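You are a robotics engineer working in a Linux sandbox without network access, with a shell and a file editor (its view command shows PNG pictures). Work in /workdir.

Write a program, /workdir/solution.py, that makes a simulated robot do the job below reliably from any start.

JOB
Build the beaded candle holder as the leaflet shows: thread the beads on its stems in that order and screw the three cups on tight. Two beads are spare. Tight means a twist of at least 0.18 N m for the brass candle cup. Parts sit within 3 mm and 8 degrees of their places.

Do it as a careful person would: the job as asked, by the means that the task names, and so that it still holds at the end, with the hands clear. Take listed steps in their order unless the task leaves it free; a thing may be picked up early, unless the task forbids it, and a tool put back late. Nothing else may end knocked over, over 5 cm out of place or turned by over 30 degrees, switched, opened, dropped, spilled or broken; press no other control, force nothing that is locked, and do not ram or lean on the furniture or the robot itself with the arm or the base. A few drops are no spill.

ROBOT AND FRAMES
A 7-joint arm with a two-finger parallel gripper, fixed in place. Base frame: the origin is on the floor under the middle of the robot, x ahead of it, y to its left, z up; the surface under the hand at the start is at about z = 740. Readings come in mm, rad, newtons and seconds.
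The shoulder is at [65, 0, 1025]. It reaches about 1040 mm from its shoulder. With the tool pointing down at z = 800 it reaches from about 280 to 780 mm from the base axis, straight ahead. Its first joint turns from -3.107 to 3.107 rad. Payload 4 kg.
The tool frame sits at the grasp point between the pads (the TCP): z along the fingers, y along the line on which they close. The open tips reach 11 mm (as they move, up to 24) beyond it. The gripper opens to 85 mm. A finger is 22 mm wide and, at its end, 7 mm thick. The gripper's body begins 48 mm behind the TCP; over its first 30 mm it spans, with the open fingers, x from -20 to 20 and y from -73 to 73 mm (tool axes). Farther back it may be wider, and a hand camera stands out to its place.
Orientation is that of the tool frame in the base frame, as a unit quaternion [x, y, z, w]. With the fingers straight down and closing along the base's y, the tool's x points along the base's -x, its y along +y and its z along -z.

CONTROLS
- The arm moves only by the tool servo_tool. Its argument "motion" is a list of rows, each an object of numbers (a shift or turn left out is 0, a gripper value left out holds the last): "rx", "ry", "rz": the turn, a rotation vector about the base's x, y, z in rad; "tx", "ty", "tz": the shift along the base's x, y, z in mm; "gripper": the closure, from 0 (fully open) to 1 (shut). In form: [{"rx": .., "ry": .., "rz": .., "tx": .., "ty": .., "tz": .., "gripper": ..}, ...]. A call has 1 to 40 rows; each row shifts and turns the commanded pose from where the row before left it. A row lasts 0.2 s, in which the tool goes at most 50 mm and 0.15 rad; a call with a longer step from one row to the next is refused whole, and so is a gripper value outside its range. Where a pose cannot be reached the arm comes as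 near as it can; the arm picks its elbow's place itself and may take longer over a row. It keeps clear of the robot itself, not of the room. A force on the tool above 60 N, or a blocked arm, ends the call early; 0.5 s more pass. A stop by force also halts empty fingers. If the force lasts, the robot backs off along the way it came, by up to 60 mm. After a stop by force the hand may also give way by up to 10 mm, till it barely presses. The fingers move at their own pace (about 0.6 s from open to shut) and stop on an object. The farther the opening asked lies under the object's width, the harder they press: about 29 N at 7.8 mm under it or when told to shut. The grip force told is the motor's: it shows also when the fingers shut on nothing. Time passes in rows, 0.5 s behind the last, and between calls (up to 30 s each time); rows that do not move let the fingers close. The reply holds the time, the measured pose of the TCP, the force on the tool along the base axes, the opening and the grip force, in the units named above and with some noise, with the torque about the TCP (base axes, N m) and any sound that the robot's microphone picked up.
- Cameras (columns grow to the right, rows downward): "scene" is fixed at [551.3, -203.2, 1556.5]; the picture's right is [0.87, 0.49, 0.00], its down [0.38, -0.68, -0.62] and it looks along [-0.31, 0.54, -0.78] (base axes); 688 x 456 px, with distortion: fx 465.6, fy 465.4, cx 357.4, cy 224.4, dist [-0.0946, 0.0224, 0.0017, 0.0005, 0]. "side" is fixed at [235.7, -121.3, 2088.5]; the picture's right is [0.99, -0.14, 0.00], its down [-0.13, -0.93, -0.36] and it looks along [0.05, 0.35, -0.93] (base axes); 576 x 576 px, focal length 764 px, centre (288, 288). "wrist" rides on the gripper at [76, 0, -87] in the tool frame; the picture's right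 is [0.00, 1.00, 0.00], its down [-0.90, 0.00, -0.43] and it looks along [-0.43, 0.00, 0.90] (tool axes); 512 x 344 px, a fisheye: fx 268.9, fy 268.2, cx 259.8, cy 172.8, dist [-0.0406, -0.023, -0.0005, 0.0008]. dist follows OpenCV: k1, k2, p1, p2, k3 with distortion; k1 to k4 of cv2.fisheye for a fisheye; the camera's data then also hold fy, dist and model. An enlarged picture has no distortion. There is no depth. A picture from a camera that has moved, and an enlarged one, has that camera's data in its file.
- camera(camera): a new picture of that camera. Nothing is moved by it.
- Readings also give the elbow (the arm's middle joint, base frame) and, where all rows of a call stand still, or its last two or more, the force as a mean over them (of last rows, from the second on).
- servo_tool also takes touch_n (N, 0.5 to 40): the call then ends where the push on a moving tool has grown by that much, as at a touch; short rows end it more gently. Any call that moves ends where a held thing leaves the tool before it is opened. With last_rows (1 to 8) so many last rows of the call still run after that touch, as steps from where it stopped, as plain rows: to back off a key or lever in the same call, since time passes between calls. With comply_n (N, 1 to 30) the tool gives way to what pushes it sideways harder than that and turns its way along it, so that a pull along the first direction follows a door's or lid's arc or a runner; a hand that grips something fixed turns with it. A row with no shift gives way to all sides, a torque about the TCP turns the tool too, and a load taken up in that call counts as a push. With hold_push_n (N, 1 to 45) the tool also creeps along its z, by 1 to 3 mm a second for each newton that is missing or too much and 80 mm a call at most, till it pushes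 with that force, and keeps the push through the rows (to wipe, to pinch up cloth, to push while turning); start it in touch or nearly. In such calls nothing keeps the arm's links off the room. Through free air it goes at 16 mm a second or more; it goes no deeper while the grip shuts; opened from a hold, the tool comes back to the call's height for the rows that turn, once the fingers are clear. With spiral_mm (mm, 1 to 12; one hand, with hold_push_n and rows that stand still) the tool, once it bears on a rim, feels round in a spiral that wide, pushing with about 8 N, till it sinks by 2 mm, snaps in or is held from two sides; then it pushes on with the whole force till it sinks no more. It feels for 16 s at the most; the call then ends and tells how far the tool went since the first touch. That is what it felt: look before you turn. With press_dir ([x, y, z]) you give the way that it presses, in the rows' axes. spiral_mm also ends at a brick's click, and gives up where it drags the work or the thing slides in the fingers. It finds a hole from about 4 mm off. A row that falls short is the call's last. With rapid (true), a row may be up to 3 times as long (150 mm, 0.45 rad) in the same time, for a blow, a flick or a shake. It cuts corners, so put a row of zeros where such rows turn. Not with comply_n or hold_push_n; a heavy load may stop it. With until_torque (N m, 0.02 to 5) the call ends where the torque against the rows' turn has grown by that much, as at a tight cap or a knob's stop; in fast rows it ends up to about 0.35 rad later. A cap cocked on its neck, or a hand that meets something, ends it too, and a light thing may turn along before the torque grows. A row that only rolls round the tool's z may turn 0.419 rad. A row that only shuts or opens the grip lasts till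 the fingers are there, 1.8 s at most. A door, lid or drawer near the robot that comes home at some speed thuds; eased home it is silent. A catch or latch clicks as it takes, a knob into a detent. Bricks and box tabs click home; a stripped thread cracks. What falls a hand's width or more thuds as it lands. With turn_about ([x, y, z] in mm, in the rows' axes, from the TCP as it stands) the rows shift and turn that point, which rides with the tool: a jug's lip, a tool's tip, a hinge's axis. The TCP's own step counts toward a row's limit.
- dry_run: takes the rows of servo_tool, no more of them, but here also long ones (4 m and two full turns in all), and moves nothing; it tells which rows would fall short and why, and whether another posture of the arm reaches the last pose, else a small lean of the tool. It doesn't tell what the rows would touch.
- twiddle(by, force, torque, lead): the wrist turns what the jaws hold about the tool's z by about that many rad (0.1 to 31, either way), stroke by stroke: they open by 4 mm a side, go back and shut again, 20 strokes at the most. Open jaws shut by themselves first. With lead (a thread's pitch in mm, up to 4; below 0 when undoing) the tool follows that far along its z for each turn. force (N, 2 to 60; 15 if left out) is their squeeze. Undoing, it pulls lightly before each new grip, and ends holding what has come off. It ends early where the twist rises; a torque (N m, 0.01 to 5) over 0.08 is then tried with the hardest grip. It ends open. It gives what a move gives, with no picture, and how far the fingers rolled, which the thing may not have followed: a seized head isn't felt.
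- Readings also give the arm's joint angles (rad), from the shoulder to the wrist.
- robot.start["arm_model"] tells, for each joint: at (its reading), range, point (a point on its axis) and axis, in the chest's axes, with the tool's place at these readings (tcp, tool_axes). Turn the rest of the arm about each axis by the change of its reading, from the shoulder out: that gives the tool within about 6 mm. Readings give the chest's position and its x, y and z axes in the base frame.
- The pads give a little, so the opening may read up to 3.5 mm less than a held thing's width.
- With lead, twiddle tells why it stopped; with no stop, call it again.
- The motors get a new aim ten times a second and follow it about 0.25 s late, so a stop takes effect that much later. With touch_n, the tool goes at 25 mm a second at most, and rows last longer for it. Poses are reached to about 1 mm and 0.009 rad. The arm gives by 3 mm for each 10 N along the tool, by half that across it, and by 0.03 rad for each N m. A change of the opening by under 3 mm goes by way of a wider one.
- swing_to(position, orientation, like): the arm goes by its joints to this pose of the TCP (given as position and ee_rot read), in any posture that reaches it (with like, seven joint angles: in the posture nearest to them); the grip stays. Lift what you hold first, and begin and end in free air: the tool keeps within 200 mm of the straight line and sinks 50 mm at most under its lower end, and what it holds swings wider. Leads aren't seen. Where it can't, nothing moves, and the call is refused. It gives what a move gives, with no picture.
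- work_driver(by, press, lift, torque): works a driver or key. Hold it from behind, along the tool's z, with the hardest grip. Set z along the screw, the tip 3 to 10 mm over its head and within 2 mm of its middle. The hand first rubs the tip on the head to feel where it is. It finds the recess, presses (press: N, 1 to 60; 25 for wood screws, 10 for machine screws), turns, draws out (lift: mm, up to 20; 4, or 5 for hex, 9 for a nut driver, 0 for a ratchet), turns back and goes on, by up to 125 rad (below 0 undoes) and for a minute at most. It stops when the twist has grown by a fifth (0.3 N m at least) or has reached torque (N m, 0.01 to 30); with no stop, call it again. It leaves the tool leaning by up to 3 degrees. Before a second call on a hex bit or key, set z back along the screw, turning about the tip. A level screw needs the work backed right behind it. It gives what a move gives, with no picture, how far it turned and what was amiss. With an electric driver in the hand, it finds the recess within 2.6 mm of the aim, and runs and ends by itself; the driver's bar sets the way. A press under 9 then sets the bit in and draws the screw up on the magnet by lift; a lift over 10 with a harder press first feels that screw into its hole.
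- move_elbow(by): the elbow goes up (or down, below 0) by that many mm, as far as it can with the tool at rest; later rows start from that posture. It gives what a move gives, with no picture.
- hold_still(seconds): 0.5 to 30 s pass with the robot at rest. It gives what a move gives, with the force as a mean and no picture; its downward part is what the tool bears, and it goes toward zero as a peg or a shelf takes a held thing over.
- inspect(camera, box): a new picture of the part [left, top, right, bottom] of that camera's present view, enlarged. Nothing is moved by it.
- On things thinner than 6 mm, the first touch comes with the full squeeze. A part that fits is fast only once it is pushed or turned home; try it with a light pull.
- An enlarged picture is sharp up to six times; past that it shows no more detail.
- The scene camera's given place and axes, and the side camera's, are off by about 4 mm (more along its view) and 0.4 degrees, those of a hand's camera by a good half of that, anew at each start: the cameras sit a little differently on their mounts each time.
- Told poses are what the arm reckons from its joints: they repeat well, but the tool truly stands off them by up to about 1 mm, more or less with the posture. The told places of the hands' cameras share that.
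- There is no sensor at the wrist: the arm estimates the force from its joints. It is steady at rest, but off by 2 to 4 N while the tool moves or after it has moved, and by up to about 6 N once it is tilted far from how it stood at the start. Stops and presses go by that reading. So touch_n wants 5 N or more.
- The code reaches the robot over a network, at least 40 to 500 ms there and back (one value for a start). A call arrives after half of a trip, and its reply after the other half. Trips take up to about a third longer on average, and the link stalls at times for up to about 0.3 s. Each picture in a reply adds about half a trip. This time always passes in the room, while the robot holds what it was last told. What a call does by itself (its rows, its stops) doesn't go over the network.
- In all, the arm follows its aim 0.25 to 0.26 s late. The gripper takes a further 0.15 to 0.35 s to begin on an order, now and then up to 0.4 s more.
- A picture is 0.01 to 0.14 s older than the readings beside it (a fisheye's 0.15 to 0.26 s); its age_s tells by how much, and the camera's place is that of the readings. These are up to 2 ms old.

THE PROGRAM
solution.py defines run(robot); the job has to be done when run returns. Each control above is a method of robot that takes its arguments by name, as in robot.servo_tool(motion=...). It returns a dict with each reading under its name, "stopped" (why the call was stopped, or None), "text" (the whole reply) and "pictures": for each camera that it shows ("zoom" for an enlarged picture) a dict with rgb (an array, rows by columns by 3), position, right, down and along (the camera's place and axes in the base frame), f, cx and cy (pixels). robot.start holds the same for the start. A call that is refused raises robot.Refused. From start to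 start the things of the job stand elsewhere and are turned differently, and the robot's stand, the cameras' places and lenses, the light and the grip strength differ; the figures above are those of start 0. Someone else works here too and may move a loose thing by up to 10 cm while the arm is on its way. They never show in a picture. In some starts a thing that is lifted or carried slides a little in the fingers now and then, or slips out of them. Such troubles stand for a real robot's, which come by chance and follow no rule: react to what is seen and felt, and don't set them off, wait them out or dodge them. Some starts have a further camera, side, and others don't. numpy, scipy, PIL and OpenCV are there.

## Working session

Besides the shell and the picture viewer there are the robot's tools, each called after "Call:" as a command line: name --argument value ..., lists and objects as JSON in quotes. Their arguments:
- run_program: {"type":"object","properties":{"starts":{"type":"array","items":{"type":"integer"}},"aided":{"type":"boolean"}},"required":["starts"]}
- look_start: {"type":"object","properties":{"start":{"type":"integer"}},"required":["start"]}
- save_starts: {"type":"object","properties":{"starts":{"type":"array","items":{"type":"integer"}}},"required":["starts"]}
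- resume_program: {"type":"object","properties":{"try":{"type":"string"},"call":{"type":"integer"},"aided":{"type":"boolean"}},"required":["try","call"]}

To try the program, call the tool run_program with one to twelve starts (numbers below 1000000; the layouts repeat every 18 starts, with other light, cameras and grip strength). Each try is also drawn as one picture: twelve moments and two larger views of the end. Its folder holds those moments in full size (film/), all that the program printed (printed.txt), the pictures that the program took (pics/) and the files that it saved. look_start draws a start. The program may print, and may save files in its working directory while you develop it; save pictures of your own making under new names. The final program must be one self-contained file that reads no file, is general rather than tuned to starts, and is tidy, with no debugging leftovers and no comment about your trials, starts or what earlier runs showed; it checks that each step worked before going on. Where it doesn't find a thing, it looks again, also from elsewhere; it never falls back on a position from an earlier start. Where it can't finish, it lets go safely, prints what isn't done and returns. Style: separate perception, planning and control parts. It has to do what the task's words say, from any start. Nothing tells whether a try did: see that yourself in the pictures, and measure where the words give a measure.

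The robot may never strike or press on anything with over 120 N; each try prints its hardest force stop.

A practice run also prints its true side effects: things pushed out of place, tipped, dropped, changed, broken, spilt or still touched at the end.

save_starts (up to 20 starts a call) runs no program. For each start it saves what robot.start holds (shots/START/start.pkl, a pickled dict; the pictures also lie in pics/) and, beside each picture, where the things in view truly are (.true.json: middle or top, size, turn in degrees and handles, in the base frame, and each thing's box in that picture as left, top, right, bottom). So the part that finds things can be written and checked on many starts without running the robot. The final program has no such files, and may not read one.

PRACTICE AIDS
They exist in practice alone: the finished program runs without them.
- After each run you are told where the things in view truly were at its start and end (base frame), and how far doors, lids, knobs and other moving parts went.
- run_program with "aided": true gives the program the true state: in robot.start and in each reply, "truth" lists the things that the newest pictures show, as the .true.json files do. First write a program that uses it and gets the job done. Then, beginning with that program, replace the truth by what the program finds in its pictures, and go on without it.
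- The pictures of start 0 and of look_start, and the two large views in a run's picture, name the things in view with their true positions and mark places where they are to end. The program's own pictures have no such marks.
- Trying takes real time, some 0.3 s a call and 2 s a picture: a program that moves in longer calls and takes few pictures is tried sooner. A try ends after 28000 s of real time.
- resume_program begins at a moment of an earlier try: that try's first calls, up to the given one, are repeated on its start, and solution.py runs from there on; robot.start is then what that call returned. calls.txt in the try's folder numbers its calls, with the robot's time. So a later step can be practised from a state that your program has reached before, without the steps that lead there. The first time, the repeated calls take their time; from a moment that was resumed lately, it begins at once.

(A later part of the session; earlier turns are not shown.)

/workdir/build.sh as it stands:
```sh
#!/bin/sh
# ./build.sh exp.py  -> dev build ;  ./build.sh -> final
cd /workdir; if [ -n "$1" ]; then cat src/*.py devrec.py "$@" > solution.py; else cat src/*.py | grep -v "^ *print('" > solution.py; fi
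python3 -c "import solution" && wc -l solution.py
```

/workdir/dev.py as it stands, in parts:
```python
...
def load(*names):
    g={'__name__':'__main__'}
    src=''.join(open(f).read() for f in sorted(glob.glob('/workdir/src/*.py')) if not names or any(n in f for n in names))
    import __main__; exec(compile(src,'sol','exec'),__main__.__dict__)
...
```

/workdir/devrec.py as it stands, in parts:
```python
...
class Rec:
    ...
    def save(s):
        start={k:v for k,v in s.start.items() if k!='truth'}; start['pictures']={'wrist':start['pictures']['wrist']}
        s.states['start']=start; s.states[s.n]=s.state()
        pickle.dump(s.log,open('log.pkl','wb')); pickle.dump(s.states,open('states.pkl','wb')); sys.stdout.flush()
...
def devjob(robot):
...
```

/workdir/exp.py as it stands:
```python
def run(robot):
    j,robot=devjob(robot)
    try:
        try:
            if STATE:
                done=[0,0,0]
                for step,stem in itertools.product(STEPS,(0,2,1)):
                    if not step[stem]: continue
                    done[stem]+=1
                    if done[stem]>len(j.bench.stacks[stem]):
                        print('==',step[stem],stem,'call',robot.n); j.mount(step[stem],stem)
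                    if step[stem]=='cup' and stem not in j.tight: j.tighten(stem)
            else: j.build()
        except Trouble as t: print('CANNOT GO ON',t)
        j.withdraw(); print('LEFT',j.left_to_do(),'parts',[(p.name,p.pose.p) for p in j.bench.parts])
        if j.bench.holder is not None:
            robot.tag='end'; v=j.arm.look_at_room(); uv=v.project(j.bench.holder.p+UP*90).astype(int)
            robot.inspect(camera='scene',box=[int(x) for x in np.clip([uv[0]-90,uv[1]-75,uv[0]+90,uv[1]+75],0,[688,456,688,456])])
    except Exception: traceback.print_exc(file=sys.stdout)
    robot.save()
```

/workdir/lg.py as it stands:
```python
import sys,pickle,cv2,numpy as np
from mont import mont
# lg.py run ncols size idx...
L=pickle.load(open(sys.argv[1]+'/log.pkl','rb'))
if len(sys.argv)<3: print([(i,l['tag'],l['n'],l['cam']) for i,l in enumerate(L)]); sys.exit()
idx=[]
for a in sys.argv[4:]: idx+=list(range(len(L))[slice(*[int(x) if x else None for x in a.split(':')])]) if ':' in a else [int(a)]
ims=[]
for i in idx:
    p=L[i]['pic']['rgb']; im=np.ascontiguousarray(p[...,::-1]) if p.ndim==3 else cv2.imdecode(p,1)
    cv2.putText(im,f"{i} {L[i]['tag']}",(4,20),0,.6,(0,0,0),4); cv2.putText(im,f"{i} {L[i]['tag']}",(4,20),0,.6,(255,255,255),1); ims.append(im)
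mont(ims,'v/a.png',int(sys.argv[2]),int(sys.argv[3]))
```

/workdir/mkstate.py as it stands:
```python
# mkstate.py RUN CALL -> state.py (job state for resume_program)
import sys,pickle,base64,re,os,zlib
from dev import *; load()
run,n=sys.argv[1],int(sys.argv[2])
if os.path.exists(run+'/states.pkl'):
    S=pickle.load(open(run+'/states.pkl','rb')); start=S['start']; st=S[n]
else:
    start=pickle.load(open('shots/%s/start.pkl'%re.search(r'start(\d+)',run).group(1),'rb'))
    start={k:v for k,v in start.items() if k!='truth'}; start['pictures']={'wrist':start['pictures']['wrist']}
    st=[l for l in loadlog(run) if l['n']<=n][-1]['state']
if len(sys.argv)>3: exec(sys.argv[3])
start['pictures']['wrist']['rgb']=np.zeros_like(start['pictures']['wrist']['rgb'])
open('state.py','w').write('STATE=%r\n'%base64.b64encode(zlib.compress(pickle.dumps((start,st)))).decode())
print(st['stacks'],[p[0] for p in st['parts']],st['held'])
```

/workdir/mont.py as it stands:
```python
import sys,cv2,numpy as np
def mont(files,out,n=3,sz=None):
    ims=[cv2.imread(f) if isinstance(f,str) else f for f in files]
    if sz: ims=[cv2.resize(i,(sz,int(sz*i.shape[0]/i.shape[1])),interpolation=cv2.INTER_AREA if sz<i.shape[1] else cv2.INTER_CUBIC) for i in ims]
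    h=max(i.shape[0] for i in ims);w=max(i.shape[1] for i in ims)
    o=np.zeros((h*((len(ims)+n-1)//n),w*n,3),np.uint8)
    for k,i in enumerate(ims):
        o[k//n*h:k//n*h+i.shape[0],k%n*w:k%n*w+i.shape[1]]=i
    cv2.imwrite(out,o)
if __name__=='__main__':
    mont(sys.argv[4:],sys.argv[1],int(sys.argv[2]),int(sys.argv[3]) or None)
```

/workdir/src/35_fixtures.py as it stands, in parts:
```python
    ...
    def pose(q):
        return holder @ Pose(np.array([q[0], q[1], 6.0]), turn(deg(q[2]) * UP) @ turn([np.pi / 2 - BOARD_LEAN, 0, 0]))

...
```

```bash
cd /workdir && python3 lg.py runs/036_start86 4 400 44:52 && cp v/a.png v/b.png; python3 - <<'E'
import pickle,numpy as np
L=pickle.load(open('runs/036_start104/log.pkl','rb'))
for i,l in enumerate(L):
    if 486<=l['n']<=512: print(i,l['n'],l['cam'],l['reply']['position'],l['reply']['opening'],l['reply']['joint angles'],l['reply']['elbow'],l['reply']['ee_rot'])
E
cat runs/036_start104/printed.txt | tail -20 | cut -c1-300
```

```text
150 486 wrist [252.0, 405.6, 833.4] 43.9 [0.761, 0.672, -0.559, 1.789, 0.473, 0.813, 0.367] [251.9, 174.0, 1356.0] [0.574, 0.819, 0.001, 0.0]
151 487 zoom [252.0, 405.6, 833.4] 43.9 [0.761, 0.672, -0.559, 1.789, 0.473, 0.813, 0.367] [251.9, 174.0, 1356.0] [0.574, 0.819, 0.001, 0.0]
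152 492 zoom [243.9, 408.7, 821.6] 27.7 [0.787, 0.691, -0.546, 1.801, 0.49, 0.784, 0.349] [251.9, 184.0, 1351.0] [0.568, 0.823, 0.001, 0.0]
153 494 zoom [286.3, 497.4, 954.8] 27.7 [0.972, 0.654, -0.318, 1.26, 0.206, 1.253, -0.51] [208.1, 207.1, 1359.9] [0.925, 0.381, 0.003, 0.0]
154 497 zoom [297.9, 508.8, 934.3] 27.7 [0.969, 0.702, -0.311, 1.241, 0.213, 1.218, -0.499] [218.1, 219.0, 1347.0] [0.925, 0.381, 0.004, -0.005]
155 503 zoom [298.2, 508.2, 979.6] 47.2 [1.471, 0.705, 0.691, 1.166, -0.431, 1.408, 0.297] [93.9, 274.0, 1341.9] [0.844, 0.537, 0.001, 0.0]
156 506 zoom [298.0, 508.3, 979.4] 47.2 [1.45, 0.696, 0.644, 1.166, -0.401, 1.398, -0.592] [100.0, 270.0, 1345.2] [0.991, 0.131, 0.001, -0.001]
157 508 zoom [238.0, 569.3, 960.1] 47.2 [1.433, 0.764, 0.37, 1.025, -0.253, 1.391, 0.15] [106.0, 288.9, 1327.2] [0.806, 0.591, 0.002, 0.002]
158 510 zoom [238.3, 569.5, 959.9] 47.2 [1.513, 0.789, 0.562, 1.028, -0.391, 1.419, -0.635] [83.9, 300.1, 1319.0] [0.98, 0.198, 0.001, 0.001]
159 512 zoom [357.5, 447.9, 959.3] 47.2 [1.232, 0.625, 0.449, 1.309, -0.271, 1.264, 0.208] [148.1, 231.9, 1363.9] [0.881, 0.473, 0.002, -0.001]
```

View /workdir/v/b.png

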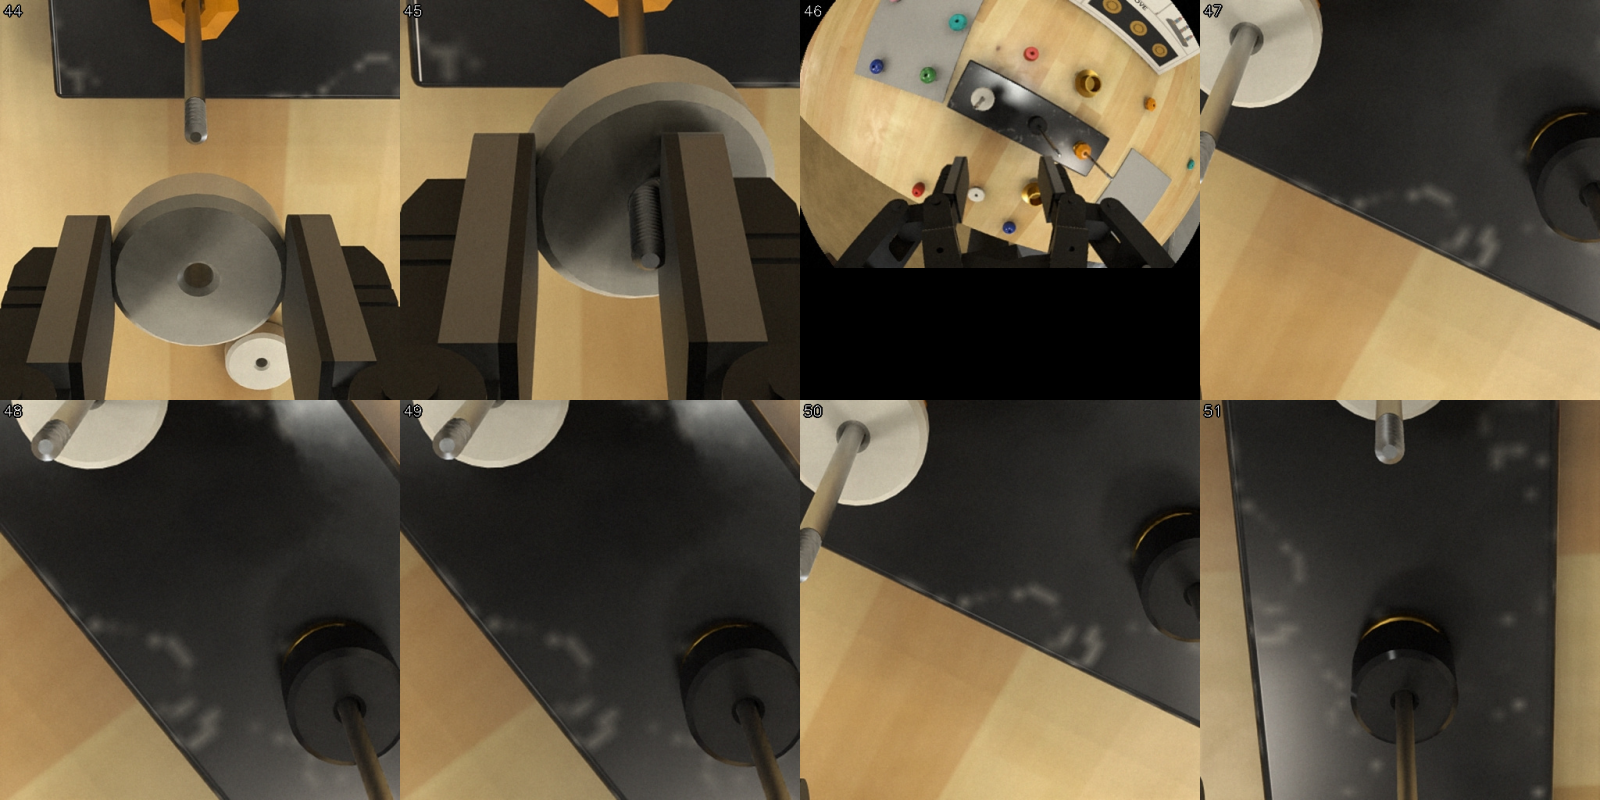

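```bash
cd /workdir && cat src/20_kit.py; grep -h -A1 'twiddle' runs/036_*/log.txt | grep -v '^--' | grep -E 'twiddle|elbow' | cut -c1-200 | head -70; cat exp2.py
```

```text
# ======================================================================================
# The kit
# ======================================================================================

BORE = 2.5


class Shape:
    """A turned solid about its own z axis.

    The profile lists (radius, height, mark) from the bottom round the outside to the top.
    The mark tells how that ring shows in a picture: not by itself (SMOOTH), as an edge
    (CREASE) or as the edge of a dark hole (HOLE).
    """
    SMOOTH, CREASE, HOLE = 0, 1, 2

    def __init__(self, profile, sides=40, hollow=False):
        self.profile = np.array(profile, float)
        self.sides, self.hollow, self.faceted = sides, hollow, sides < 12
        r, z, mark = self.profile.T
        self.radius, self.low, self.high = r.max(), z.min(), z.max()
        self.height = self.high - self.low
        angles = (np.arange(sides) + 0.5) * 2 * np.pi / sides
        grid = np.stack([np.outer(r, np.cos(angles)), np.outer(r, np.sin(angles)), np.outer(z, np.ones(sides))], -1)
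        self.corners = grid.reshape(-1, 3)
        onward = np.roll(grid, -1, 1)
        normals = unit(np.cross(onward[:-1] - grid[:-1] + onward[1:] - grid[1:], grid[1:] - grid[:-1]))
        rings = [(grid[i], onward[i], normals[i - 1], normals[i], mark[i]) for i in range(1, len(r) - 1)]
        ribs = [(grid[i], grid[i + 1], np.roll(normals[i], 1, 0), normals[i],
                 self.CREASE if self.faceted and r[i] != r[i + 1] and z[i] != z[i + 1] and min(r[i:i + 2]) > 4
                 else self.SMOOTH) for i in range(len(r) - 1)]
        rows = []
        for start, end, left, right, kind in rings + ribs:
            pieces = max(1, round(np.linalg.norm(end[0] - start[0]) / 1.5))
            for share in (np.arange(pieces) + 0.5) / pieces:
                rows.append(np.column_stack([start + share * (end - start), unit(end - start), left, right,
                                             np.full(sides, kind),
                                             np.linalg.norm(end - start, axis=1) / pieces]))
        rows = np.vstack(rows)
        self.points, self.tangents, self.left, self.right = np.split(rows[:, :12], 4, axis=1)
        self.marks, self.lengths = rows[:, 12], rows[:, 13]
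        self.section = np.zeros((int(self.height * 5) + 3, int(self.radius * 5) + 3), np.uint8)
        outline = np.vstack([[0, z[0]], self.profile[:, :2], [0, z[-1]]]) - [0, self.low]
        cv2.fillPoly(self.section, [np.round(outline * 5 + [0, 1]).astype(np.int32)], 1)
        self.section = cv2.erode(self.section, np.ones((3, 3), np.uint8))

    def contains(self, points):
        row = np.clip(np.round((points[..., 2] - self.low) * 5 + 1), 0, self.section.shape[0] - 1)
        col = np.clip(np.round(np.hypot(points[..., 0], points[..., 1]) * 5), 0, self.section.shape[1] - 1)
        return self.section[row.astype(int), col.astype(int)] > 0

    def reach(self, pose, direction):
        """How far the solid extends from its middle in a direction."""
        return float((self.corners @ (pose.R.T @ direction)).max())


def bead(side, sides=40):
    """A bead from the upper half of its side, listed from the waist to the top face."""
    top = side[-1][1]
    upper = side + [(BORE + 1, top, Shape.CREASE), (BORE, top - 1, Shape.HOLE), (BORE, top - 3, Shape.SMOOTH)]
    lower = [(r, -z, mark) for r, z, mark in reversed(upper) if z > 0]
    return Shape(lower + upper, sides)


def bulge(waist, face, top, mark):
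    """A side that runs in a circular arc from the waist to the edge of the top face."""
    arc = ((waist - face) ** 2 + top ** 2) / (2 * (waist - face))
    angles = np.linspace(0, np.arcsin(min(1.0, top / arc)), 7)[:-1]
    return [(waist - arc * (1 - np.cos(a)), arc * np.sin(a), Shape.SMOOTH) for a in angles] + [(face, top, mark)]


@dataclass(frozen=True)
class Kind:
    """A sort of part. Along its axis, the pads take it at `hold` and the finger tips stay above `floor`."""
    shape: Shape
    width: float
    hold: float
    floor: float

    @property
    def ball(self):
        return float(np.linalg.norm(self.shape.corners, axis=1).max())


SOFT, EDGE = Shape.SMOOTH, Shape.CREASE
KINDS = {
    "orange": Kind(bead([(13.37, 4.0, EDGE), (6.94, 11.5, EDGE)], sides=8), 27.0, 0.0, -11.5),
    "white": Kind(bead([(14.86, 3.5, EDGE), (13.35, 5.0, EDGE)]), 30.0, 1.5, -5.0),
    "blue": Kind(bead(bulge(13.2, 7.0, 11.5, SOFT)), 27.0, 0.0, -11.5),
    "teal": Kind(bead(bulge(14.72, 10.4, 8.0, EDGE)), 30.0, 0.0, -8.0),
    "red": Kind(bead(bulge(11.31, 8.8, 14.0, EDGE)), 23.0, 0.0, -14.0),
    "black": Kind(bead([(12.88, 8.5, EDGE), (11.4, 10.0, EDGE)]), 26.0, 0.0, -10.0),
    "green": Kind(bead(bulge(13.2, 7.0, 11.5, SOFT)), 27.0, 0.0, -11.5),
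    "pink": Kind(bead(bulge(14.72, 10.4, 8.0, EDGE)), 30.0, 0.0, -8.0),
    "cup": Kind(Shape([(2.5, -17, SOFT), (2.5, -19, SOFT), (11.65, -19, SOFT), (11.65, -11, SOFT),
                       (22.85, -4.2, EDGE), (22.85, -3.0, EDGE), (13.3, -5.6, EDGE), (13.3, 17, SOFT),
                       (14.45, 19, EDGE), (11.8, 19, EDGE), (11.0, -5, SOFT), (0.01, -5, SOFT)], hollow=True),
                28.0, 17.0, -2.0),
}
STEM_TIP = Shape([(2, -20, SOFT), (2, -12.1, EDGE), (2, -1.05, EDGE), (1, 0, EDGE), (0.01, 0, SOFT)], sides=24)

# The leaflet's steps: what goes on the left, middle and right stem. The green and the pink bead are spare.
STEPS = [("orange", "black", "orange"),
         ("white", "white", "white"),
         ("blue", "red", "blue"),
         ("teal", "teal", "teal"),
         ("red", "orange", "red"),
         (None, "blue", None),
         ("cup", "cup", "cup")]

# Colours as logarithms of red over green and of green over blue. Hues are angles about grey in that plane:
# the middle and half width in degrees, then the least saturation. The brass cups have the orange beads' hue.
GREY, WOOD = np.array([0.04, 0.08]), np.array([0.17, 0.37])
HUES = {"red": (20, 22, 0.4), "orange": (70, 16, 0.47), "green": (138, 22, 0.25), "teal": (183, 20, 0.25),
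        "blue": (256, 25, 0.2), "pink": (-18, 20, 0.15)}

TABLE, MAT = 740.0, 5.0
WORK_AREA = (610.0, 290.0)
FOOT = (240.0, 75.0, 20.0)
STEM_PITCH, STEM_HEIGHTS, COLLAR_HEIGHT = 85.0, (140.0, 160.0, 140.0), 30.0
THREAD_PITCH, THREAD_TURN, CUP_LEAD_IN, TIGHT = 0.7, 25.0, 8.0, 0.18
BOARD, BOARD_LEAN = (420.0, 297.0), deg(30)
BOARD_PANEL = (9.0, 192.0, 16.0, 70.0)


@dataclass(eq=False)
class Part:
    """A loose or held part; `detail` is the resolution, in pixels per mm, at which it was seen."""
    name: str
    pose: Pose
    detail: float = 0.0
    votes: dict = field(default_factory=dict)
    failures: int = 0

    @property
    def kind(self):
        return KINDS[self.name]


def grid(xs, ys, height=0.0):
    x, y = np.meshgrid(xs, ys)
    return np.stack([x, y, np.full(x.shape, height)], -1)


def balls_at(points, radius):
    points = np.reshape(points, (-1, 3))
    return np.column_stack([points, np.full(len(points), radius)])


class Bench:
    """What is known to stand on the table.

    The holder's frame lies on the table, with x along the row of stems and y away from the robot.
    """

    def __init__(self):
        self.level = TABLE
        self.holder = self.board = None
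        self.tips = []
        self.stacks = ([], [], [])
        self.parts = []
        self.spots = {}
        self.grey = GREY

    def set_holder(self, pose):
        self.holder = Pose(np.r_[pose.p[:2], self.level], pose.R)
        self.tips = [self.holder.to_world([(i - 1) * STEM_PITCH, 0, height]) for i, height in enumerate(STEM_HEIGHTS)]

    def stack_top(self, stem, count=None):
        filled = sum(KINDS[name].shape.height for name in self.stacks[stem][:count])
        return self.tips[stem][2] - STEM_HEIGHTS[stem] + COLLAR_HEIGHT + filled

    def seat(self, stem, index=-1):
        """The place of one part of a stack; of the last one, unless another is named."""
        height = KINDS[self.stacks[stem][index]].shape.height
        return Pose(np.r_[self.tips[stem][:2], self.stack_top(stem, index) + height / 2])

    def top_part(self, stem):
        """The shape and place of the last part of a stack, as a list that is empty for a bare stem."""
        return [(KINDS[name].shape, self.seat(stem)) for name in self.stacks[stem][-1:]]

    def on_foot(self, points, margin=0.0):
        return (np.abs(self.holder.to_local(points)[..., :2]) < np.array(FOOT[:2]) / 2 + margin).all(-1)

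    def note_spots(self, points):
        """Remember bare points of the table that lie among the parts, and so not near its edge."""
        corners = [part.pose.p[:2] for part in self.parts] + [tip[:2] for tip in self.tips]
        hull = cv2.convexHull(np.array(corners, np.float32))
        for point in points:
            if cv2.pointPolygonTest(hull, point[:2].tolist(), True) > 20:
                self.spots[tuple(point[:2] // 30)] = point

    def in_work_area(self, points):
        return (np.abs(self.holder.to_local(points)[..., :2]) < WORK_AREA).all(-1)

    def behind_board(self, eye, points):
        """Whether each point lies behind the leaflet's board, or is hidden by it from the eye."""
        start, ends = self.board.to_local(eye), self.board.to_local(points) - [0, 0, 6]
        crossing = start + (ends - start) * (start[2] / (start[2] - ends[..., 2:] + 1e-9))
        hidden = (np.abs(crossing[..., 0]) < BOARD[0] / 2 + 8) & (crossing[..., 1] < BOARD[1] + 8)
        return (ends[..., 2] < 0) & (hidden | (np.abs(ends[..., 0]) < BOARD[0] / 2 + 8))

    def stem_balls(self, stem):
        tip = self.tips[stem]
        top = self.stack_top(stem, 0)
        balls = [balls_at([tip - UP * down for down in np.arange(1, tip[2] - top, 5)], 3.0),
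                 balls_at(np.r_[tip[:2], top - 10], 13.0)]
        balls += [balls_at(self.seat(stem, i).p, KINDS[name].ball + 1) for i, name in enumerate(self.stacks[stem])]
        return np.vstack(balls)

    def board_balls(self):
        if self.board is None:
            return np.zeros((0, 4))
        face = grid(np.linspace(-1, 1, 18) * (BOARD[0] / 2 - 8), np.linspace(8, BOARD[1] - 8, 13), -9.0)
        return balls_at(self.board.to_world(face), 20.0)

    def balls(self, without=None):
        """Everything that stands on the table, as balls (x, y, z, radius)."""
        if self.holder is None:
            return np.zeros((0, 4))
        foot = grid(np.linspace(-1, 1, 25) * (FOOT[0] / 2 - 5), np.linspace(-1, 1, 8) * (FOOT[1] / 2 - 5), FOOT[2] - 6)
        loose = [balls_at(part.pose.p, part.kind.ball + 1.5) for part in self.parts if part is not without]
        return np.vstack([balls_at(self.holder.to_world(foot), 8.0), self.board_balls(), *loose,
                          *map(self.stem_balls, range(3))])
   [365 twiddle t=700.0] None | None | [307.0, 498.2, 914.2] [0.0, -0.3, 0.2] 41.6 7.854
   elbow 76
   [374 twiddle t=766.2] None | None | [307.1, 498.2, 899.2] [-0.7, -0.3, 0.5] 67.6 12.566
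   [376 twiddle t=801.7] the twist at the wrist rose to the torque asked for | None | [307.6, 498.4, 898.3] [-0.5, 1.2, 0.6] 66.4 4.712
   [429 twiddle t=920.9] None | None | [426.7, 377.7, 914.7] [0.3, 1.6, -0.4] 42.0 7.854
   elbow 50
   [439 twiddle t=989.1] None | None | [426.4, 377.5, 899.1] [0.7, 0.3, -0.3] 67.6 12.566
   [441 twiddle t=1024.8] the twist at the wrist rose to the torque asked for | None | [426.3, 378.5, 899.7] [0.2, 0.5, -1.3] 67.6 4.712
   [514 twiddle t=1180.5] None | None | [366.8, 437.6, 934.1] [0.0, -0.1, -0.3] 41.6 7.854
   elbow 44
   [523 twiddle t=1246.3] None | None | [366.9, 438.3, 919.5] [-0.1, -0.1, -0.3] 67.2 12.566
   [525 twiddle t=1282.0] the twist at the wrist rose to the torque asked for | None | [367.8, 438.0, 919.7] [-0.1, -0.4, 0.1] 66.4 5.166
   [370 twiddle t=685.1] None | None | [236.9, 569.5, 914.7] [0.3, 1.5, 3.1] 41.6 7.854
   elbow 60
   [379 twiddle t=749.8] None | None | [237.2, 568.9, 899.3] [-0.9, -0.8, 0.6] 67.7 12.566
   [381 twiddle t=783.8] the twist at the wrist rose to the torque asked for | None | [237.8, 569.0, 898.8] [-0.4, 1.2, 2.3] 66.3 4.992
   [434 twiddle t=897.8] None | None | [357.0, 448.5, 914.2] [-0.6, 0.2, 1.4] 41.6 7.854
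   [442 twiddle t=960.5] None | None | [357.2, 448.6, 899.1] [0.2, -0.4, 1.5] 67.3 12.566
   [444 twiddle t=1003.9] the twist at the wrist rose to the torque asked for | None | [357.6, 448.8, 898.3] [-0.2, -0.2, 1.2] 67.3 4.73
   [498 twiddle t=1135.2] the force on the tool passed its limit at 68 N (the readings are from after the stop); the commanded pose is now the measured one | None | [247.5, 510.8, 928.8] [-0.2, 1.5, -
   elbow 90
   [519 twiddle t=1220.8] None | None | [297.5, 508.7, 917.2] [-0.9, 0.2, 1.4] 66.7 12.566
   [521 twiddle t=1269.3] the twist at the wrist rose to the torque asked for | None | [297.3, 509.0, 917.6] [-0.5, 0.2, 1.7] 67.3 8.133
   [354 twiddle t=612.8] None | None | [570.1, 284.9, 913.4] [1.9, -0.3, 0.7] 41.9 7.854
   elbow 52
   [363 twiddle t=676.1] None | None | [570.4, 285.1, 899.3] [2.0, -0.4, 0.6] 67.2 12.566
   [365 twiddle t=710.2] the twist at the wrist rose to the torque asked for | None | [570.7, 285.6, 898.4] [1.8, -0.4, 1.2] 68.0 4.992
   [420 twiddle t=825.1] None | None | [570.6, 115.2, 915.7] [1.2, 0.4, 1.2] 42.4 7.854
   elbow 38
   [429 twiddle t=889.8] None | None | [570.7, 114.8, 898.9] [1.0, 1.1, 0.5] 67.2 12.566
   [431 twiddle t=924.8] the twist at the wrist rose to the torque asked for | None | [570.9, 115.0, 899.0] [1.2, 0.8, 2.0] 67.5 4.712
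   [488 twiddle t=1039.6] None | None | [570.7, 200.3, 933.1] [1.9, -0.5, 1.5] 41.6 7.854
   elbow 31
   [497 twiddle t=1104.5] None | None | [570.8, 200.0, 918.4] [0.9, 0.2, 0.3] 67.2 12.566
   [499 twiddle t=1138.5] the twist at the wrist rose to the torque asked for | None | [570.9, 199.7, 919.3] [1.8, 0.6, 0.4] 67.2 5.445
   [352 twiddle t=611.0] None | None | [570.1, 435.7, 915.1] [-1.1, 1.2, 0.9] 41.6 7.854
   [360 twiddle t=684.4] None | None | [570.2, 435.0, 898.2] [-0.5, 1.7, 0.8] 66.8 12.566
   [362 twiddle t=718.2] the twist at the wrist rose to the torque asked for | None | [570.1, 435.3, 898.7] [-0.5, 2.1, 0.9] 67.2 4.992
   [415 twiddle t=824.5] None | None | [569.5, 265.2, 914.2] [-0.2, 1.5, 0.3] 42.0 7.854
   elbow 78
   [424 twiddle t=888.4] None | None | [570.2, 265.3, 899.1] [-1.0, 1.5, 0.2] 67.2 12.566
   [426 twiddle t=922.5] the twist at the wrist rose to the torque asked for | None | [569.7, 264.8, 899.4] [-0.7, 2.5, 0.7] 67.2 4.992
   [480 twiddle t=1032.8] None | None | [569.7, 349.4, 934.0] [0.3, 1.4, 0.7] 42.4 7.854
   elbow 33
   [489 twiddle t=1106.6] None | None | [569.8, 349.7, 918.9] [-0.2, 1.6, -0.3] 66.8 12.566
   [491 twiddle t=1140.4] the twist at the wrist rose to the torque asked for | None | [569.9, 349.8, 919.3] [-0.5, 2.1, 0.6] 66.8 5.62
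   [363 twiddle t=721.2] None | None | [378.9, 568.1, 914.0] [0.1, 0.4, 0.2] 42.0 7.854
   elbow 51
   [372 twiddle t=797.8] None | None | [379.0, 568.6, 898.1] [0.2, 0.2, -1.0] 67.2 12.566
   [374 twiddle t=831.4] the twist at the wrist rose to the torque asked for | None | [378.5, 568.5, 899.0] [-1.1, -0.9, -0.9] 66.4 4.992
   [430 twiddle t=959.0] None | None | [498.9, 447.9, 913.7] [-0.9, -0.4, -0.1] 42.0 7.854
   elbow 57
   [439 twiddle t=1035.2] None | None | [498.5, 447.6, 898.1] [-1.2, -1.3, 0.3] 67.7 12.566
   [441 twiddle t=1067.7] the twist at the wrist rose to the torque asked for | None | [499.7, 447.5, 898.4] [-0.9, -0.9, -0.3] 67.7 5.149
   [502 twiddle t=1205.3] None | None | [439.4, 507.9, 933.4] [0.5, -1.1, -0.6] 41.6 7.854
   [510 twiddle t=1278.6] None | None | [439.2, 508.7, 920.0] [0.2, -1.9, -0.2] 67.2 12.566
   [512 twiddle t=1311.4] the twist at the wrist rose to the torque asked for | None | [439.0, 508.3, 920.1] [-0.9, -0.9, -0.3] 67.2 5.445
   [353 twiddle t=584.1] None | None | [307.5, 498.2, 914.1] [-0.3, -0.8, 0.9] 42.0 7.854
   elbow 30
   [362 twiddle t=646.5] None | None | [307.3, 498.6, 898.5] [0.0, -0.1, 1.3] 67.3 12.566
   [364 twiddle t=681.8] the twist at the wrist rose to the torque asked for | None | [308.4, 498.5, 898.5] [-0.2, 0.4, 1.3] 67.3 5.166
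   [418 twiddle t=787.3] None | None | [427.7, 378.3, 913.9] [-0.6, -0.3, 2.3] 42.0 7.854
   elbow 50
   [427 twiddle t=850.6] None | None | [427.3, 378.4, 898.4] [0.5, 0.5, 0.3] 67.3 12.566
   [429 twiddle t=884.9] the twist at the wrist rose to the torque asked for | None | [427.5, 378.3, 897.9] [0.4, 0.2, 0.0] 67.3 4.712
   [484 twiddle t=993.8] None | None | [367.7, 438.8, 933.3] [-0.8, 0.9, 1.2] 41.2 7.854
   [492 twiddle t=1055.8] None | None | [367.7, 438.8, 919.2] [-0.1, 1.5, 1.6] 66.7 12.566
   [494 twiddle t=1091.1] the twist at the wrist rose to the torque asked for | None | [367.9, 438.9, 918.7] [-0.7, 0.6, 1.3] 66.7 5.166
   [356 twiddle t=638.1] None | None | [569.5, 234.9, 911.6] [2.3, -1.0, 1.4] 41.7 7.854
   elbow 54
def run(robot):
    global THREAD_TURN
    j,robot=devjob(robot)
    try:
        THREAD_TURN=60
        print('## jam'); j.mount('cup',0); j.tighten(0); print(j.tight,j.turned)
        j.withdraw(); print('LEFT',j.left_to_do(),j.held,j.arm.opening)
    except Exception: traceback.print_exc(file=sys.stdout)
    robot.save()
```

View /workdir/runs/036_start104/film.png

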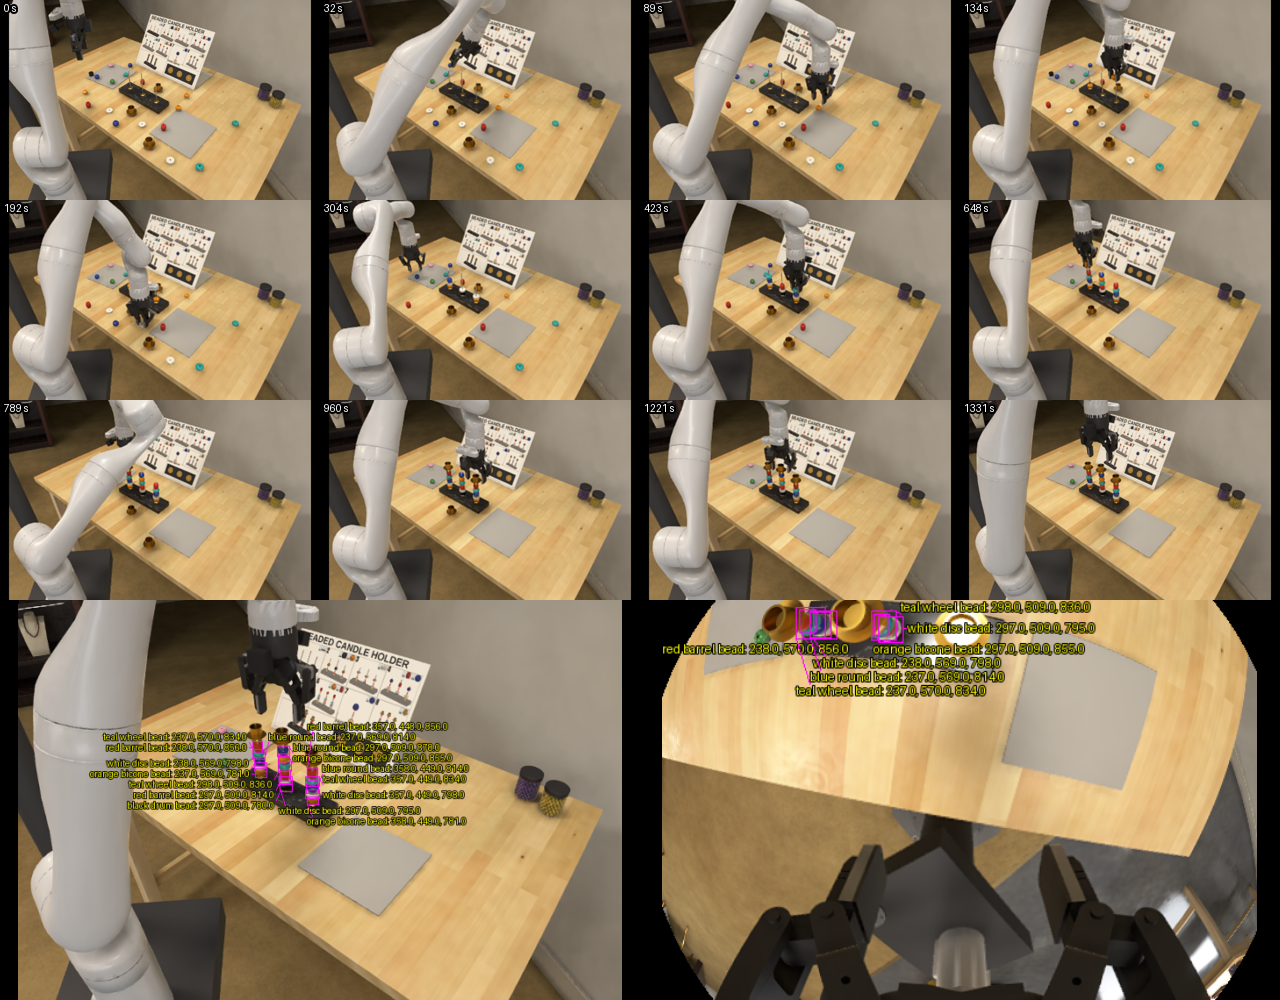

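```bash
cd /workdir && cat > exp2.py <<'E'
def run(robot):
    j,robot=devjob(robot)
    try:
        a=j.arm
        print(a.reply['joint angles'],a.reply['elbow'],a.pose.p)
        r=robot.twiddle(by=2.5*np.pi,force=15,torque=0.25,lead=0.7)
        print(r['text'])
        robot.camera(camera='wrist'); robot.camera(camera='scene')
    except Exception: traceback.print_exc(file=sys.stdout)
    robot.save()
E
python3 mkstate.py runs/036_start104 497; ./build.sh state.py exp2.py
```

```text
[['orange', 'white', 'blue', 'teal', 'red', 'cup'], ['black', 'white', 'red', 'teal', 'orange', 'blue'], ['orange', 'white', 'blue', 'teal', 'red', 'cup']] ['green', 'pink', 'white'] ('cup', (array([-0.27,  0.09, 22.39]), array([[-0.35,  0.93,  0.02],
       [ 0.93,  0.35, -0.  ],
       [-0.01,  0.01, -1.  ]])))
2082 solution.py
```

Call:
resume_program --try "036_start104" --call 497

```text
start 104: the program ran to its end; ended at 1125 s after 4 calls; force stops 0; side effects: none; picture: runs/037_start104/film.png
truly, at the start (base frame, mm): orange bicone bead middle [509.0, 500.0, 751.0], turned -7.0 degrees; white disc bead middle [142.0, 433.0, 745.0], turned -46.0 degrees; blue round bead middle [231.0, 817.0, 753.0], turned 126.0 degrees; teal wheel bead middle [209.0, 719.0, 753.0], turned 22.0 degrees; red barrel bead middle [298.0, 634.0, 754.0], turned -22.0 degrees; black drum bead middle [16.0, 744.0, 755.0], turned 71.0 degrees; white disc bead middle [383.0, 137.0, 745.0], turned 63.0 degrees; red barrel bead middle [43.0, 473.0, 754.0], turned 41.0 degrees; teal wheel bead middle [682.0, 292.0, 748.0], turned -84.0 degrees; orange bicone bead middle [11.0, 580.0, 751.0], turned 108.0 degrees; blue round bead middle [53.0, 707.0, 756.0], turned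 126.0 degrees; orange bicone bead middle [453.0, 408.0, 756.0], turned 82.0 degrees; white disc bead middle [288.0, 329.0, 745.0], turned -157.0 degrees; blue round bead middle [177.0, 342.0, 751.0], turned 34.0 degrees; teal wheel bead middle [482.0, 96.0, 748.0], turned -149.0 degrees; red barrel bead middle [374.0, 291.0, 759.0], turned -97.0 degrees
truly, at the end (base frame, mm): orange bicone bead middle [297.0, 509.0, 855.0], turned -11.0 degrees; white disc bead middle [357.0, 449.0, 798.0], turned -79.0 degrees; blue round bead middle [297.0, 509.0, 878.0], turned 45.0 degrees; teal wheel bead middle [298.0, 509.0, 836.0], turned -11.0 degrees; red barrel bead middle [298.0, 509.0, 814.0], turned -49.0 degrees; black drum bead middle [297.0, 509.0, 780.0], turned 22.0 degrees; white disc bead middle [297.0, 509.0, 795.0], turned 81.0 degrees; red barrel bead middle [238.0, 570.0, 856.0], turned -9.0 degrees; teal wheel bead middle [358.0, 449.0, 834.0], turned -66.0 degrees; orange bicone bead middle [358.0, 449.0, 781.0], turned 55.0 degrees; blue round bead middle [358.0, 449.0, 814.0], turned 77.0 degrees; orange bicone bead middle [237.0, 569.0, 781.0], turned 77.0 degrees; white disc bead middle [238.0, 569.0, 798.0], turned -171.0 degrees; blue round bead middle [237.0, 569.0, 814.0], turned 12.0 degrees; teal wheel bead middle [237.0, 570.0, 834.0], turned -119.0 degrees; red barrel bead middle [358.0, 448.0, 856.0], turned -98.0 degrees
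```

```bash
cd /workdir && cat runs/037_start104/log.txt | cut -c1-900; grep -l 'passed its limit' runs/*/log.txt; grep -h 'passed its limit' runs/*/log.txt | cut -c1-220; grep -c twiddle runs/0{2,3}*/log.txt | awk -F: '{s+=$2} END{print s}'
```

```text
[0.969, 0.702, -0.311, 1.241, 0.211, 1.218, -0.499] [218.0, 219.1, 1347.9] [297.70 508.90 934.10]
   [2 twiddle t=1124.4] None | None | [296.9, 508.5, 933.4] [-0.4, 0.6, 2.5] 41.6 7.854
time: 1124.4
position: [296.9, 508.5, 933.4]
ee_rot: [0.922, -0.386, -0.001, -0.012]
wrist_force: [-0.4, 0.6, 2.5]
mean force: [-0.19, 0.76, 2.4]
moment: [0.02, -0.08, 0.07]
opening: 41.6
grasp_force: 0.0
joint angles: [1.22, 0.667, 0.164, 1.274, -0.113, 1.187, -1.843]
elbow: [155.0, 243.1, 1354.9]
chest position: [0.1, -0.0, 1025.0]
chest axes: [[1.0, 0.0, 0.0], [0.0, 1.0, 0.0], [0.0, 0.0, 1.0]]
fingers rolled: 7.854
strokes: 4
runs/028_start26/log.txt
runs/036_start104/log.txt
   [16 servo_tool t=630.8] stopped in row 9: the force on the tool passed its limit at 62 N (the readings are from after the stop); the commanded pose is now the measured one | None | [300.9, 563.5, 949.4] [-0.3, 0.2, 1.
  TROUBLE stopped in row 9: the force on the tool passed its limit at 62 N (the readings are from after the stop); the commanded pose is now the measured one
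   [498 twiddle t=1135.2] the force on the tool passed its limit at 68 N (the readings are from after the stop); the commanded pose is now the measured one | None | [247.5, 510.8, 928.8] [-0.2, 1.5, -1.9] 15.2 3.822
275
```

```bash
cd /workdir && cat > solution.py <<'E'
def run(robot):
    print(robot.start['text'])
    robot.camera(camera='wrist'); robot.camera(camera='scene')
    robot.inspect(camera='scene',box=[220,100,400,250])
E
```

```text
(no output)
```

Call:
resume_program --try "036_start104" --call 498

```text
start 104: the program ran to its end; ended at 1137 s after 3 calls; force stops 1, the hardest at 68 N; side effects: none; picture: runs/038_start104/film.png
truly, at the start (base frame, mm): orange bicone bead middle [509.0, 500.0, 751.0], turned -7.0 degrees; white disc bead middle [142.0, 433.0, 745.0], turned -46.0 degrees; blue round bead middle [231.0, 817.0, 753.0], turned 126.0 degrees; teal wheel bead middle [209.0, 719.0, 753.0], turned 22.0 degrees; red barrel bead middle [298.0, 634.0, 754.0], turned -22.0 degrees; black drum bead middle [16.0, 744.0, 755.0], turned 71.0 degrees; white disc bead middle [383.0, 137.0, 745.0], turned 63.0 degrees; red barrel bead middle [43.0, 473.0, 754.0], turned 41.0 degrees; teal wheel bead middle [682.0, 292.0, 748.0], turned -84.0 degrees; orange bicone bead middle [11.0, 580.0, 751.0], turned 108.0 degrees; blue round bead middle [53.0, 707.0, 756.0], turned 126.0 degrees; orange bicone bead middle [453.0, 408.0, 756.0], turned 82.0 degrees; white disc bead middle [288.0, 329.0, 745.0], turned -157.0 degrees; blue round bead middle [177.0, 342.0, 751.0], turned 34.0 degrees; teal wheel bead middle [482.0, 96.0, 748.0], turned -149.0 degrees; red barrel bead middle [374.0, 291.0, 759.0], turned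 -97.0 degrees
truly, at the end (base frame, mm): orange bicone bead middle [297.0, 509.0, 855.0], turned -11.0 degrees; white disc bead middle [357.0, 449.0, 798.0], turned -79.0 degrees; blue round bead middle [297.0, 509.0, 878.0], turned 45.0 degrees; teal wheel bead middle [298.0, 509.0, 836.0], turned -11.0 degrees; red barrel bead middle [297.0, 509.0, 814.0], turned -49.0 degrees; black drum bead middle [297.0, 509.0, 780.0], turned 22.0 degrees; white disc bead middle [297.0, 509.0, 795.0], turned 81.0 degrees; red barrel bead middle [238.0, 570.0, 856.0], turned -9.0 degrees; teal wheel bead middle [357.0, 449.0, 834.0], turned -66.0 degrees; orange bicone bead middle [358.0, 449.0, 781.0], turned 55.0 degrees; blue round bead middle [358.0, 449.0, 814.0], turned 77.0 degrees; orange bicone bead middle [237.0, 569.0, 781.0], turned 77.0 degrees; white disc bead middle [238.0, 569.0, 798.0], turned -171.0 degrees; blue round bead middle [237.0, 569.0, 814.0], turned 12.0 degrees; teal wheel bead middle [237.0, 570.0, 834.0], turned -119.0 degrees; red barrel bead middle [357.0, 448.0, 856.0], turned -98.0 degrees
time: 1135.2
position: [247.6, 511.0, 928.9]
ee_rot: [0.937, 0.348, -0.03, 0.02]
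wrist_force: [-0.2, 1.5, -1.9]
moment: [-0.11, -0.03, 0.19]
opening: 15.2
grasp_force: 0.0
joint angles: [1.777, 1.033, 1.408, 1.257, -0.984, 1.662, 0.155]
elbow: [-3.9, 358.8, 1235.0]
chest position: [0.1, 0.3, 1025.0]
chest axes: [[1.0, 0.0001, 0.0], [-0.0001, 1.0, -0.0003], [0.0, 0.0003, 1.0]]
stops so far: 1, the hardest at 68 N
stopped: the force on the tool passed its limit at 68 N (the readings are from after the stop); the commanded pose is now the measured one
fingers rolled: 3.822
strokes: 7
```

```bash
cd /workdir && cat > solution.py <<'E'
import numpy as np
def run(robot):
    def show(r,tag): print(tag,r['time'],r['position'],r['joint angles'],r['opening'],r.get('fingers rolled'),r.get('strokes'),r['stopped'])
    r=robot.twiddle(by=2.5*np.pi,force=15,torque=0.25,lead=0.7); show(r,'A')
    for i in range(6):
        r=robot.twiddle(by=1.9,force=15,torque=0.25,lead=0.7); show(r,'B')
E
```

```text
(no output)
```

Call:
resume_program --try "036_start104" --call 497

```text
start 104: the program ran to its end; ended at 1149 s after 7 calls; force stops 1, the hardest at 60 N; side effects: candle cup1 is still touched; picture: runs/039_start104/film.png
truly, at the start (base frame, mm): orange bicone bead middle [509.0, 500.0, 751.0], turned -7.0 degrees; white disc bead middle [142.0, 433.0, 745.0], turned -46.0 degrees; blue round bead middle [231.0, 817.0, 753.0], turned 126.0 degrees; teal wheel bead middle [209.0, 719.0, 753.0], turned 22.0 degrees; red barrel bead middle [298.0, 634.0, 754.0], turned -22.0 degrees; black drum bead middle [16.0, 744.0, 755.0], turned 71.0 degrees; white disc bead middle [383.0, 137.0, 745.0], turned 63.0 degrees; red barrel bead middle [43.0, 473.0, 754.0], turned 41.0 degrees; teal wheel bead middle [682.0, 292.0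, 748.0], turned -84.0 degrees; orange bicone bead middle [11.0, 580.0, 751.0], turned 108.0 degrees; blue round bead middle [53.0, 707.0, 756.0], turned 126.0 degrees; orange bicone bead middle [453.0, 408.0, 756.0], turned 82.0 degrees; white disc bead middle [288.0, 329.0, 745.0], turned -157.0 degrees; blue round bead middle [177.0, 342.0, 751.0], turned 34.0 degrees; teal wheel bead middle [482.0, 96.0, 748.0], turned -149.0 degrees; red barrel bead middle [374.0, 291.0, 759.0], turned -97.0 degrees
truly, at the end (base frame, mm): orange bicone bead middle [297.0, 509.0, 855.0], turned -11.0 degrees; white disc bead middle [357.0, 449.0, 798.0], turned -79.0 degrees; blue round bead middle [297.0, 509.0, 878.0], turned 45.0 degrees; teal wheel bead middle [297.0, 509.0, 836.0], turned -11.0 degrees; red barrel bead middle [297.0, 509.0, 814.0], turned -49.0 degrees; black drum bead middle [297.0, 509.0, 780.0], turned 22.0 degrees; white disc bead middle [297.0, 509.0, 795.0], turned 81.0 degrees; red barrel bead middle [237.0, 570.0, 856.0], turned -9.0 degrees; teal wheel bead middle [357.0, 449.0, 834.0], turned -66.0 degrees; orange bicone bead middle [357.0, 449.0, 781.0], turned 55.0 degrees; blue round bead middle [357.0, 449.0, 814.0], turned 77.0 degrees; orange bicone bead middle [237.0, 569.0, 781.0], turned 77.0 degrees; white disc bead middle [238.0, 569.0, 798.0], turned -171.0 degrees; blue round bead middle [237.0, 569.0, 814.0], turned 12.0 degrees; teal wheel bead middle [237.0, 570.0, 834.0], turned -119.0 degrees; red barrel bead middle [357.0, 448.0, 856.0], turned -98.0 degrees
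A 1135.3 [266.4, 506.8, 929.7] [1.759, 1.038, 1.431, 1.269, -0.995, 1.648, 0.143] 45.2 3.822 7 the force on the tool passed its limit at 60 N (the readings are from after the stop); the commanded pose is now the measured one
B 1137.4 [267.0, 506.9, 932.3] [1.756, 1.033, 1.428, 1.264, -0.993, 1.651, 0.14] 0.0 0.0 0 the grip shut on nothing
B 1139.6 [267.0, 506.9, 932.3] [1.756, 1.033, 1.428, 1.264, -0.993, 1.651, 0.14] 0.0 0.0 0 the jaws are shut, and hold nothing
B 1141.9 [267.0, 506.9, 932.3] [1.756, 1.033, 1.428, 1.264, -0.993, 1.651, 0.14] 0.0 0.0 0 the jaws are shut, and hold nothing
B 1144.1 [267.0, 506.9, 932.3] [1.756, 1.033, 1.428, 1.264, -0.993, 1.651, 0.14] 0.0 0.0 0 the jaws are shut, and hold nothing
B 1146.4 [267.0, 506.9, 932.3] [1.756, 1.033, 1.428, 1.264, -0.993, 1.651, 0.14] 0.0 0.0 0 the jaws are shut, and hold nothing
B 1148.7 [267.0, 506.9, 932.3] [1.756, 1.033, 1.428, 1.264, -0.993, 1.651, 0.14] 0.0 0.0 0 the jaws are shut, and hold nothing
```

```bash
cd /workdir && cat > solution.py <<'E'
import numpy as np
def run(robot):
    def show(r,tag): print(tag,r['time'],r['position'],r['joint angles'],r['opening'],r['moment'],r.get('fingers rolled'),r.get('strokes'),r['stopped'])
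    r=robot.twiddle(by=2.5*np.pi,force=15,torque=0.07,lead=0.7); show(r,'A')
    for i in range(6):
        r=robot.twiddle(by=1.9,force=15,torque=0.25,lead=0.7); show(r,'B')
E
```

```text
(no output)
```

Call:
resume_program --try "036_start104" --call 497

```text
start 104: the program ran to its end; ended at 1241 s after 7 calls; force stops 0; side effects: none; picture: runs/040_start104/film.png
truly, at the start (base frame, mm): orange bicone bead middle [509.0, 500.0, 751.0], turned -7.0 degrees; white disc bead middle [142.0, 433.0, 745.0], turned -46.0 degrees; blue round bead middle [231.0, 817.0, 753.0], turned 126.0 degrees; teal wheel bead middle [209.0, 719.0, 753.0], turned 22.0 degrees; red barrel bead middle [298.0, 634.0, 754.0], turned -22.0 degrees; black drum bead middle [16.0, 744.0, 755.0], turned 71.0 degrees; white disc bead middle [383.0, 137.0, 745.0], turned 63.0 degrees; red barrel bead middle [43.0, 473.0, 754.0], turned 41.0 degrees; teal wheel bead middle [682.0, 292.0, 748.0], turned -84.0 degrees; orange bicone bead middle [11.0, 580.0, 751.0], turned 108.0 degrees; blue round bead middle [53.0, 707.0, 756.0], turned 126.0 degrees; orange bicone bead middle [453.0, 408.0, 756.0], turned 82.0 degrees; white disc bead middle [288.0, 329.0, 745.0], turned -157.0 degrees; blue round bead middle [177.0, 342.0, 751.0], turned 34.0 degrees; teal wheel bead middle [482.0, 96.0, 748.0], turned -149.0 degrees; red barrel bead middle [374.0, 291.0, 759.0], turned -97.0 degrees
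truly, at the end (base frame, mm): orange bicone bead middle [297.0, 509.0, 855.0], turned -11.0 degrees; white disc bead middle [357.0, 449.0, 798.0], turned -79.0 degrees; blue round bead middle [297.0, 509.0, 878.0], turned 45.0 degrees; teal wheel bead middle [298.0, 509.0, 836.0], turned -11.0 degrees; red barrel bead middle [298.0, 509.0, 814.0], turned -49.0 degrees; black drum bead middle [297.0, 509.0, 780.0], turned 22.0 degrees; white disc bead middle [297.0, 509.0, 795.0], turned 81.0 degrees; red barrel bead middle [238.0, 570.0, 856.0], turned -9.0 degrees; teal wheel bead middle [358.0, 449.0, 834.0], turned -66.0 degrees; orange bicone bead middle [358.0, 449.0, 781.0], turned 55.0 degrees; blue round bead middle [358.0, 449.0, 814.0], turned 77.0 degrees; orange bicone bead middle [237.0, 569.0, 781.0], turned 77.0 degrees; white disc bead middle [238.0, 569.0, 798.0], turned -171.0 degrees; blue round bead middle [238.0, 569.0, 814.0], turned 12.0 degrees; teal wheel bead middle [238.0, 570.0, 834.0], turned -119.0 degrees; red barrel bead middle [358.0, 448.0, 856.0], turned -98.0 degrees
A 1124.0 [297.0, 508.2, 933.2] [1.218, 0.668, 0.159, 1.272, -0.105, 1.19, -1.847] 41.6 [-0.24, -0.01, 0.02] 7.854 4 None
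B 1138.7 [297.2, 509.0, 933.1] [1.328, 0.689, 0.363, 1.26, -0.239, 1.222, -2.585] 41.6 [0.03, -0.12, 0.11] 1.902 2 None
B 1160.5 [297.1, 508.8, 933.2] [1.309, 0.684, 0.319, 1.262, -0.204, 1.213, -2.424] 41.6 [0.14, -0.15, 0.12] 1.902 3 None
B 1182.5 [297.0, 508.7, 933.2] [1.285, 0.679, 0.272, 1.265, -0.173, 1.206, -2.257] 41.6 [0.14, 0.04, 0.06] 1.902 3 None
B 1197.7 [297.2, 508.8, 932.8] [1.391, 0.7, 0.478, 1.269, -0.311, 1.229, -3.0] 41.6 [0.1, 0.06, 0.08] 1.902 2 None
B 1219.3 [297.1, 508.2, 932.5] [1.365, 0.695, 0.426, 1.267, -0.274, 1.225, -2.812] 41.6 [0.22, -0.09, 0.08] 1.902 2 None
B 1241.0 [297.4, 508.3, 932.0] [1.332, 0.693, 0.372, 1.26, -0.244, 1.225, -2.621] 41.6 [-0.09, -0.06, 0.13] 1.902 2 None
```

```bash
cd /workdir && cat > solution.py <<'E'
import numpy as np
def run(robot):
    def show(r,tag): print(tag,r['time'],r['position'],r['joint angles'],r['opening'],r['moment'],r.get('fingers rolled'),r.get('strokes'),r['stopped'])
    r=robot.twiddle(by=2.5*np.pi,force=15,torque=0.1,lead=0.7); show(r,'A')
E
```

```text
(no output)
```

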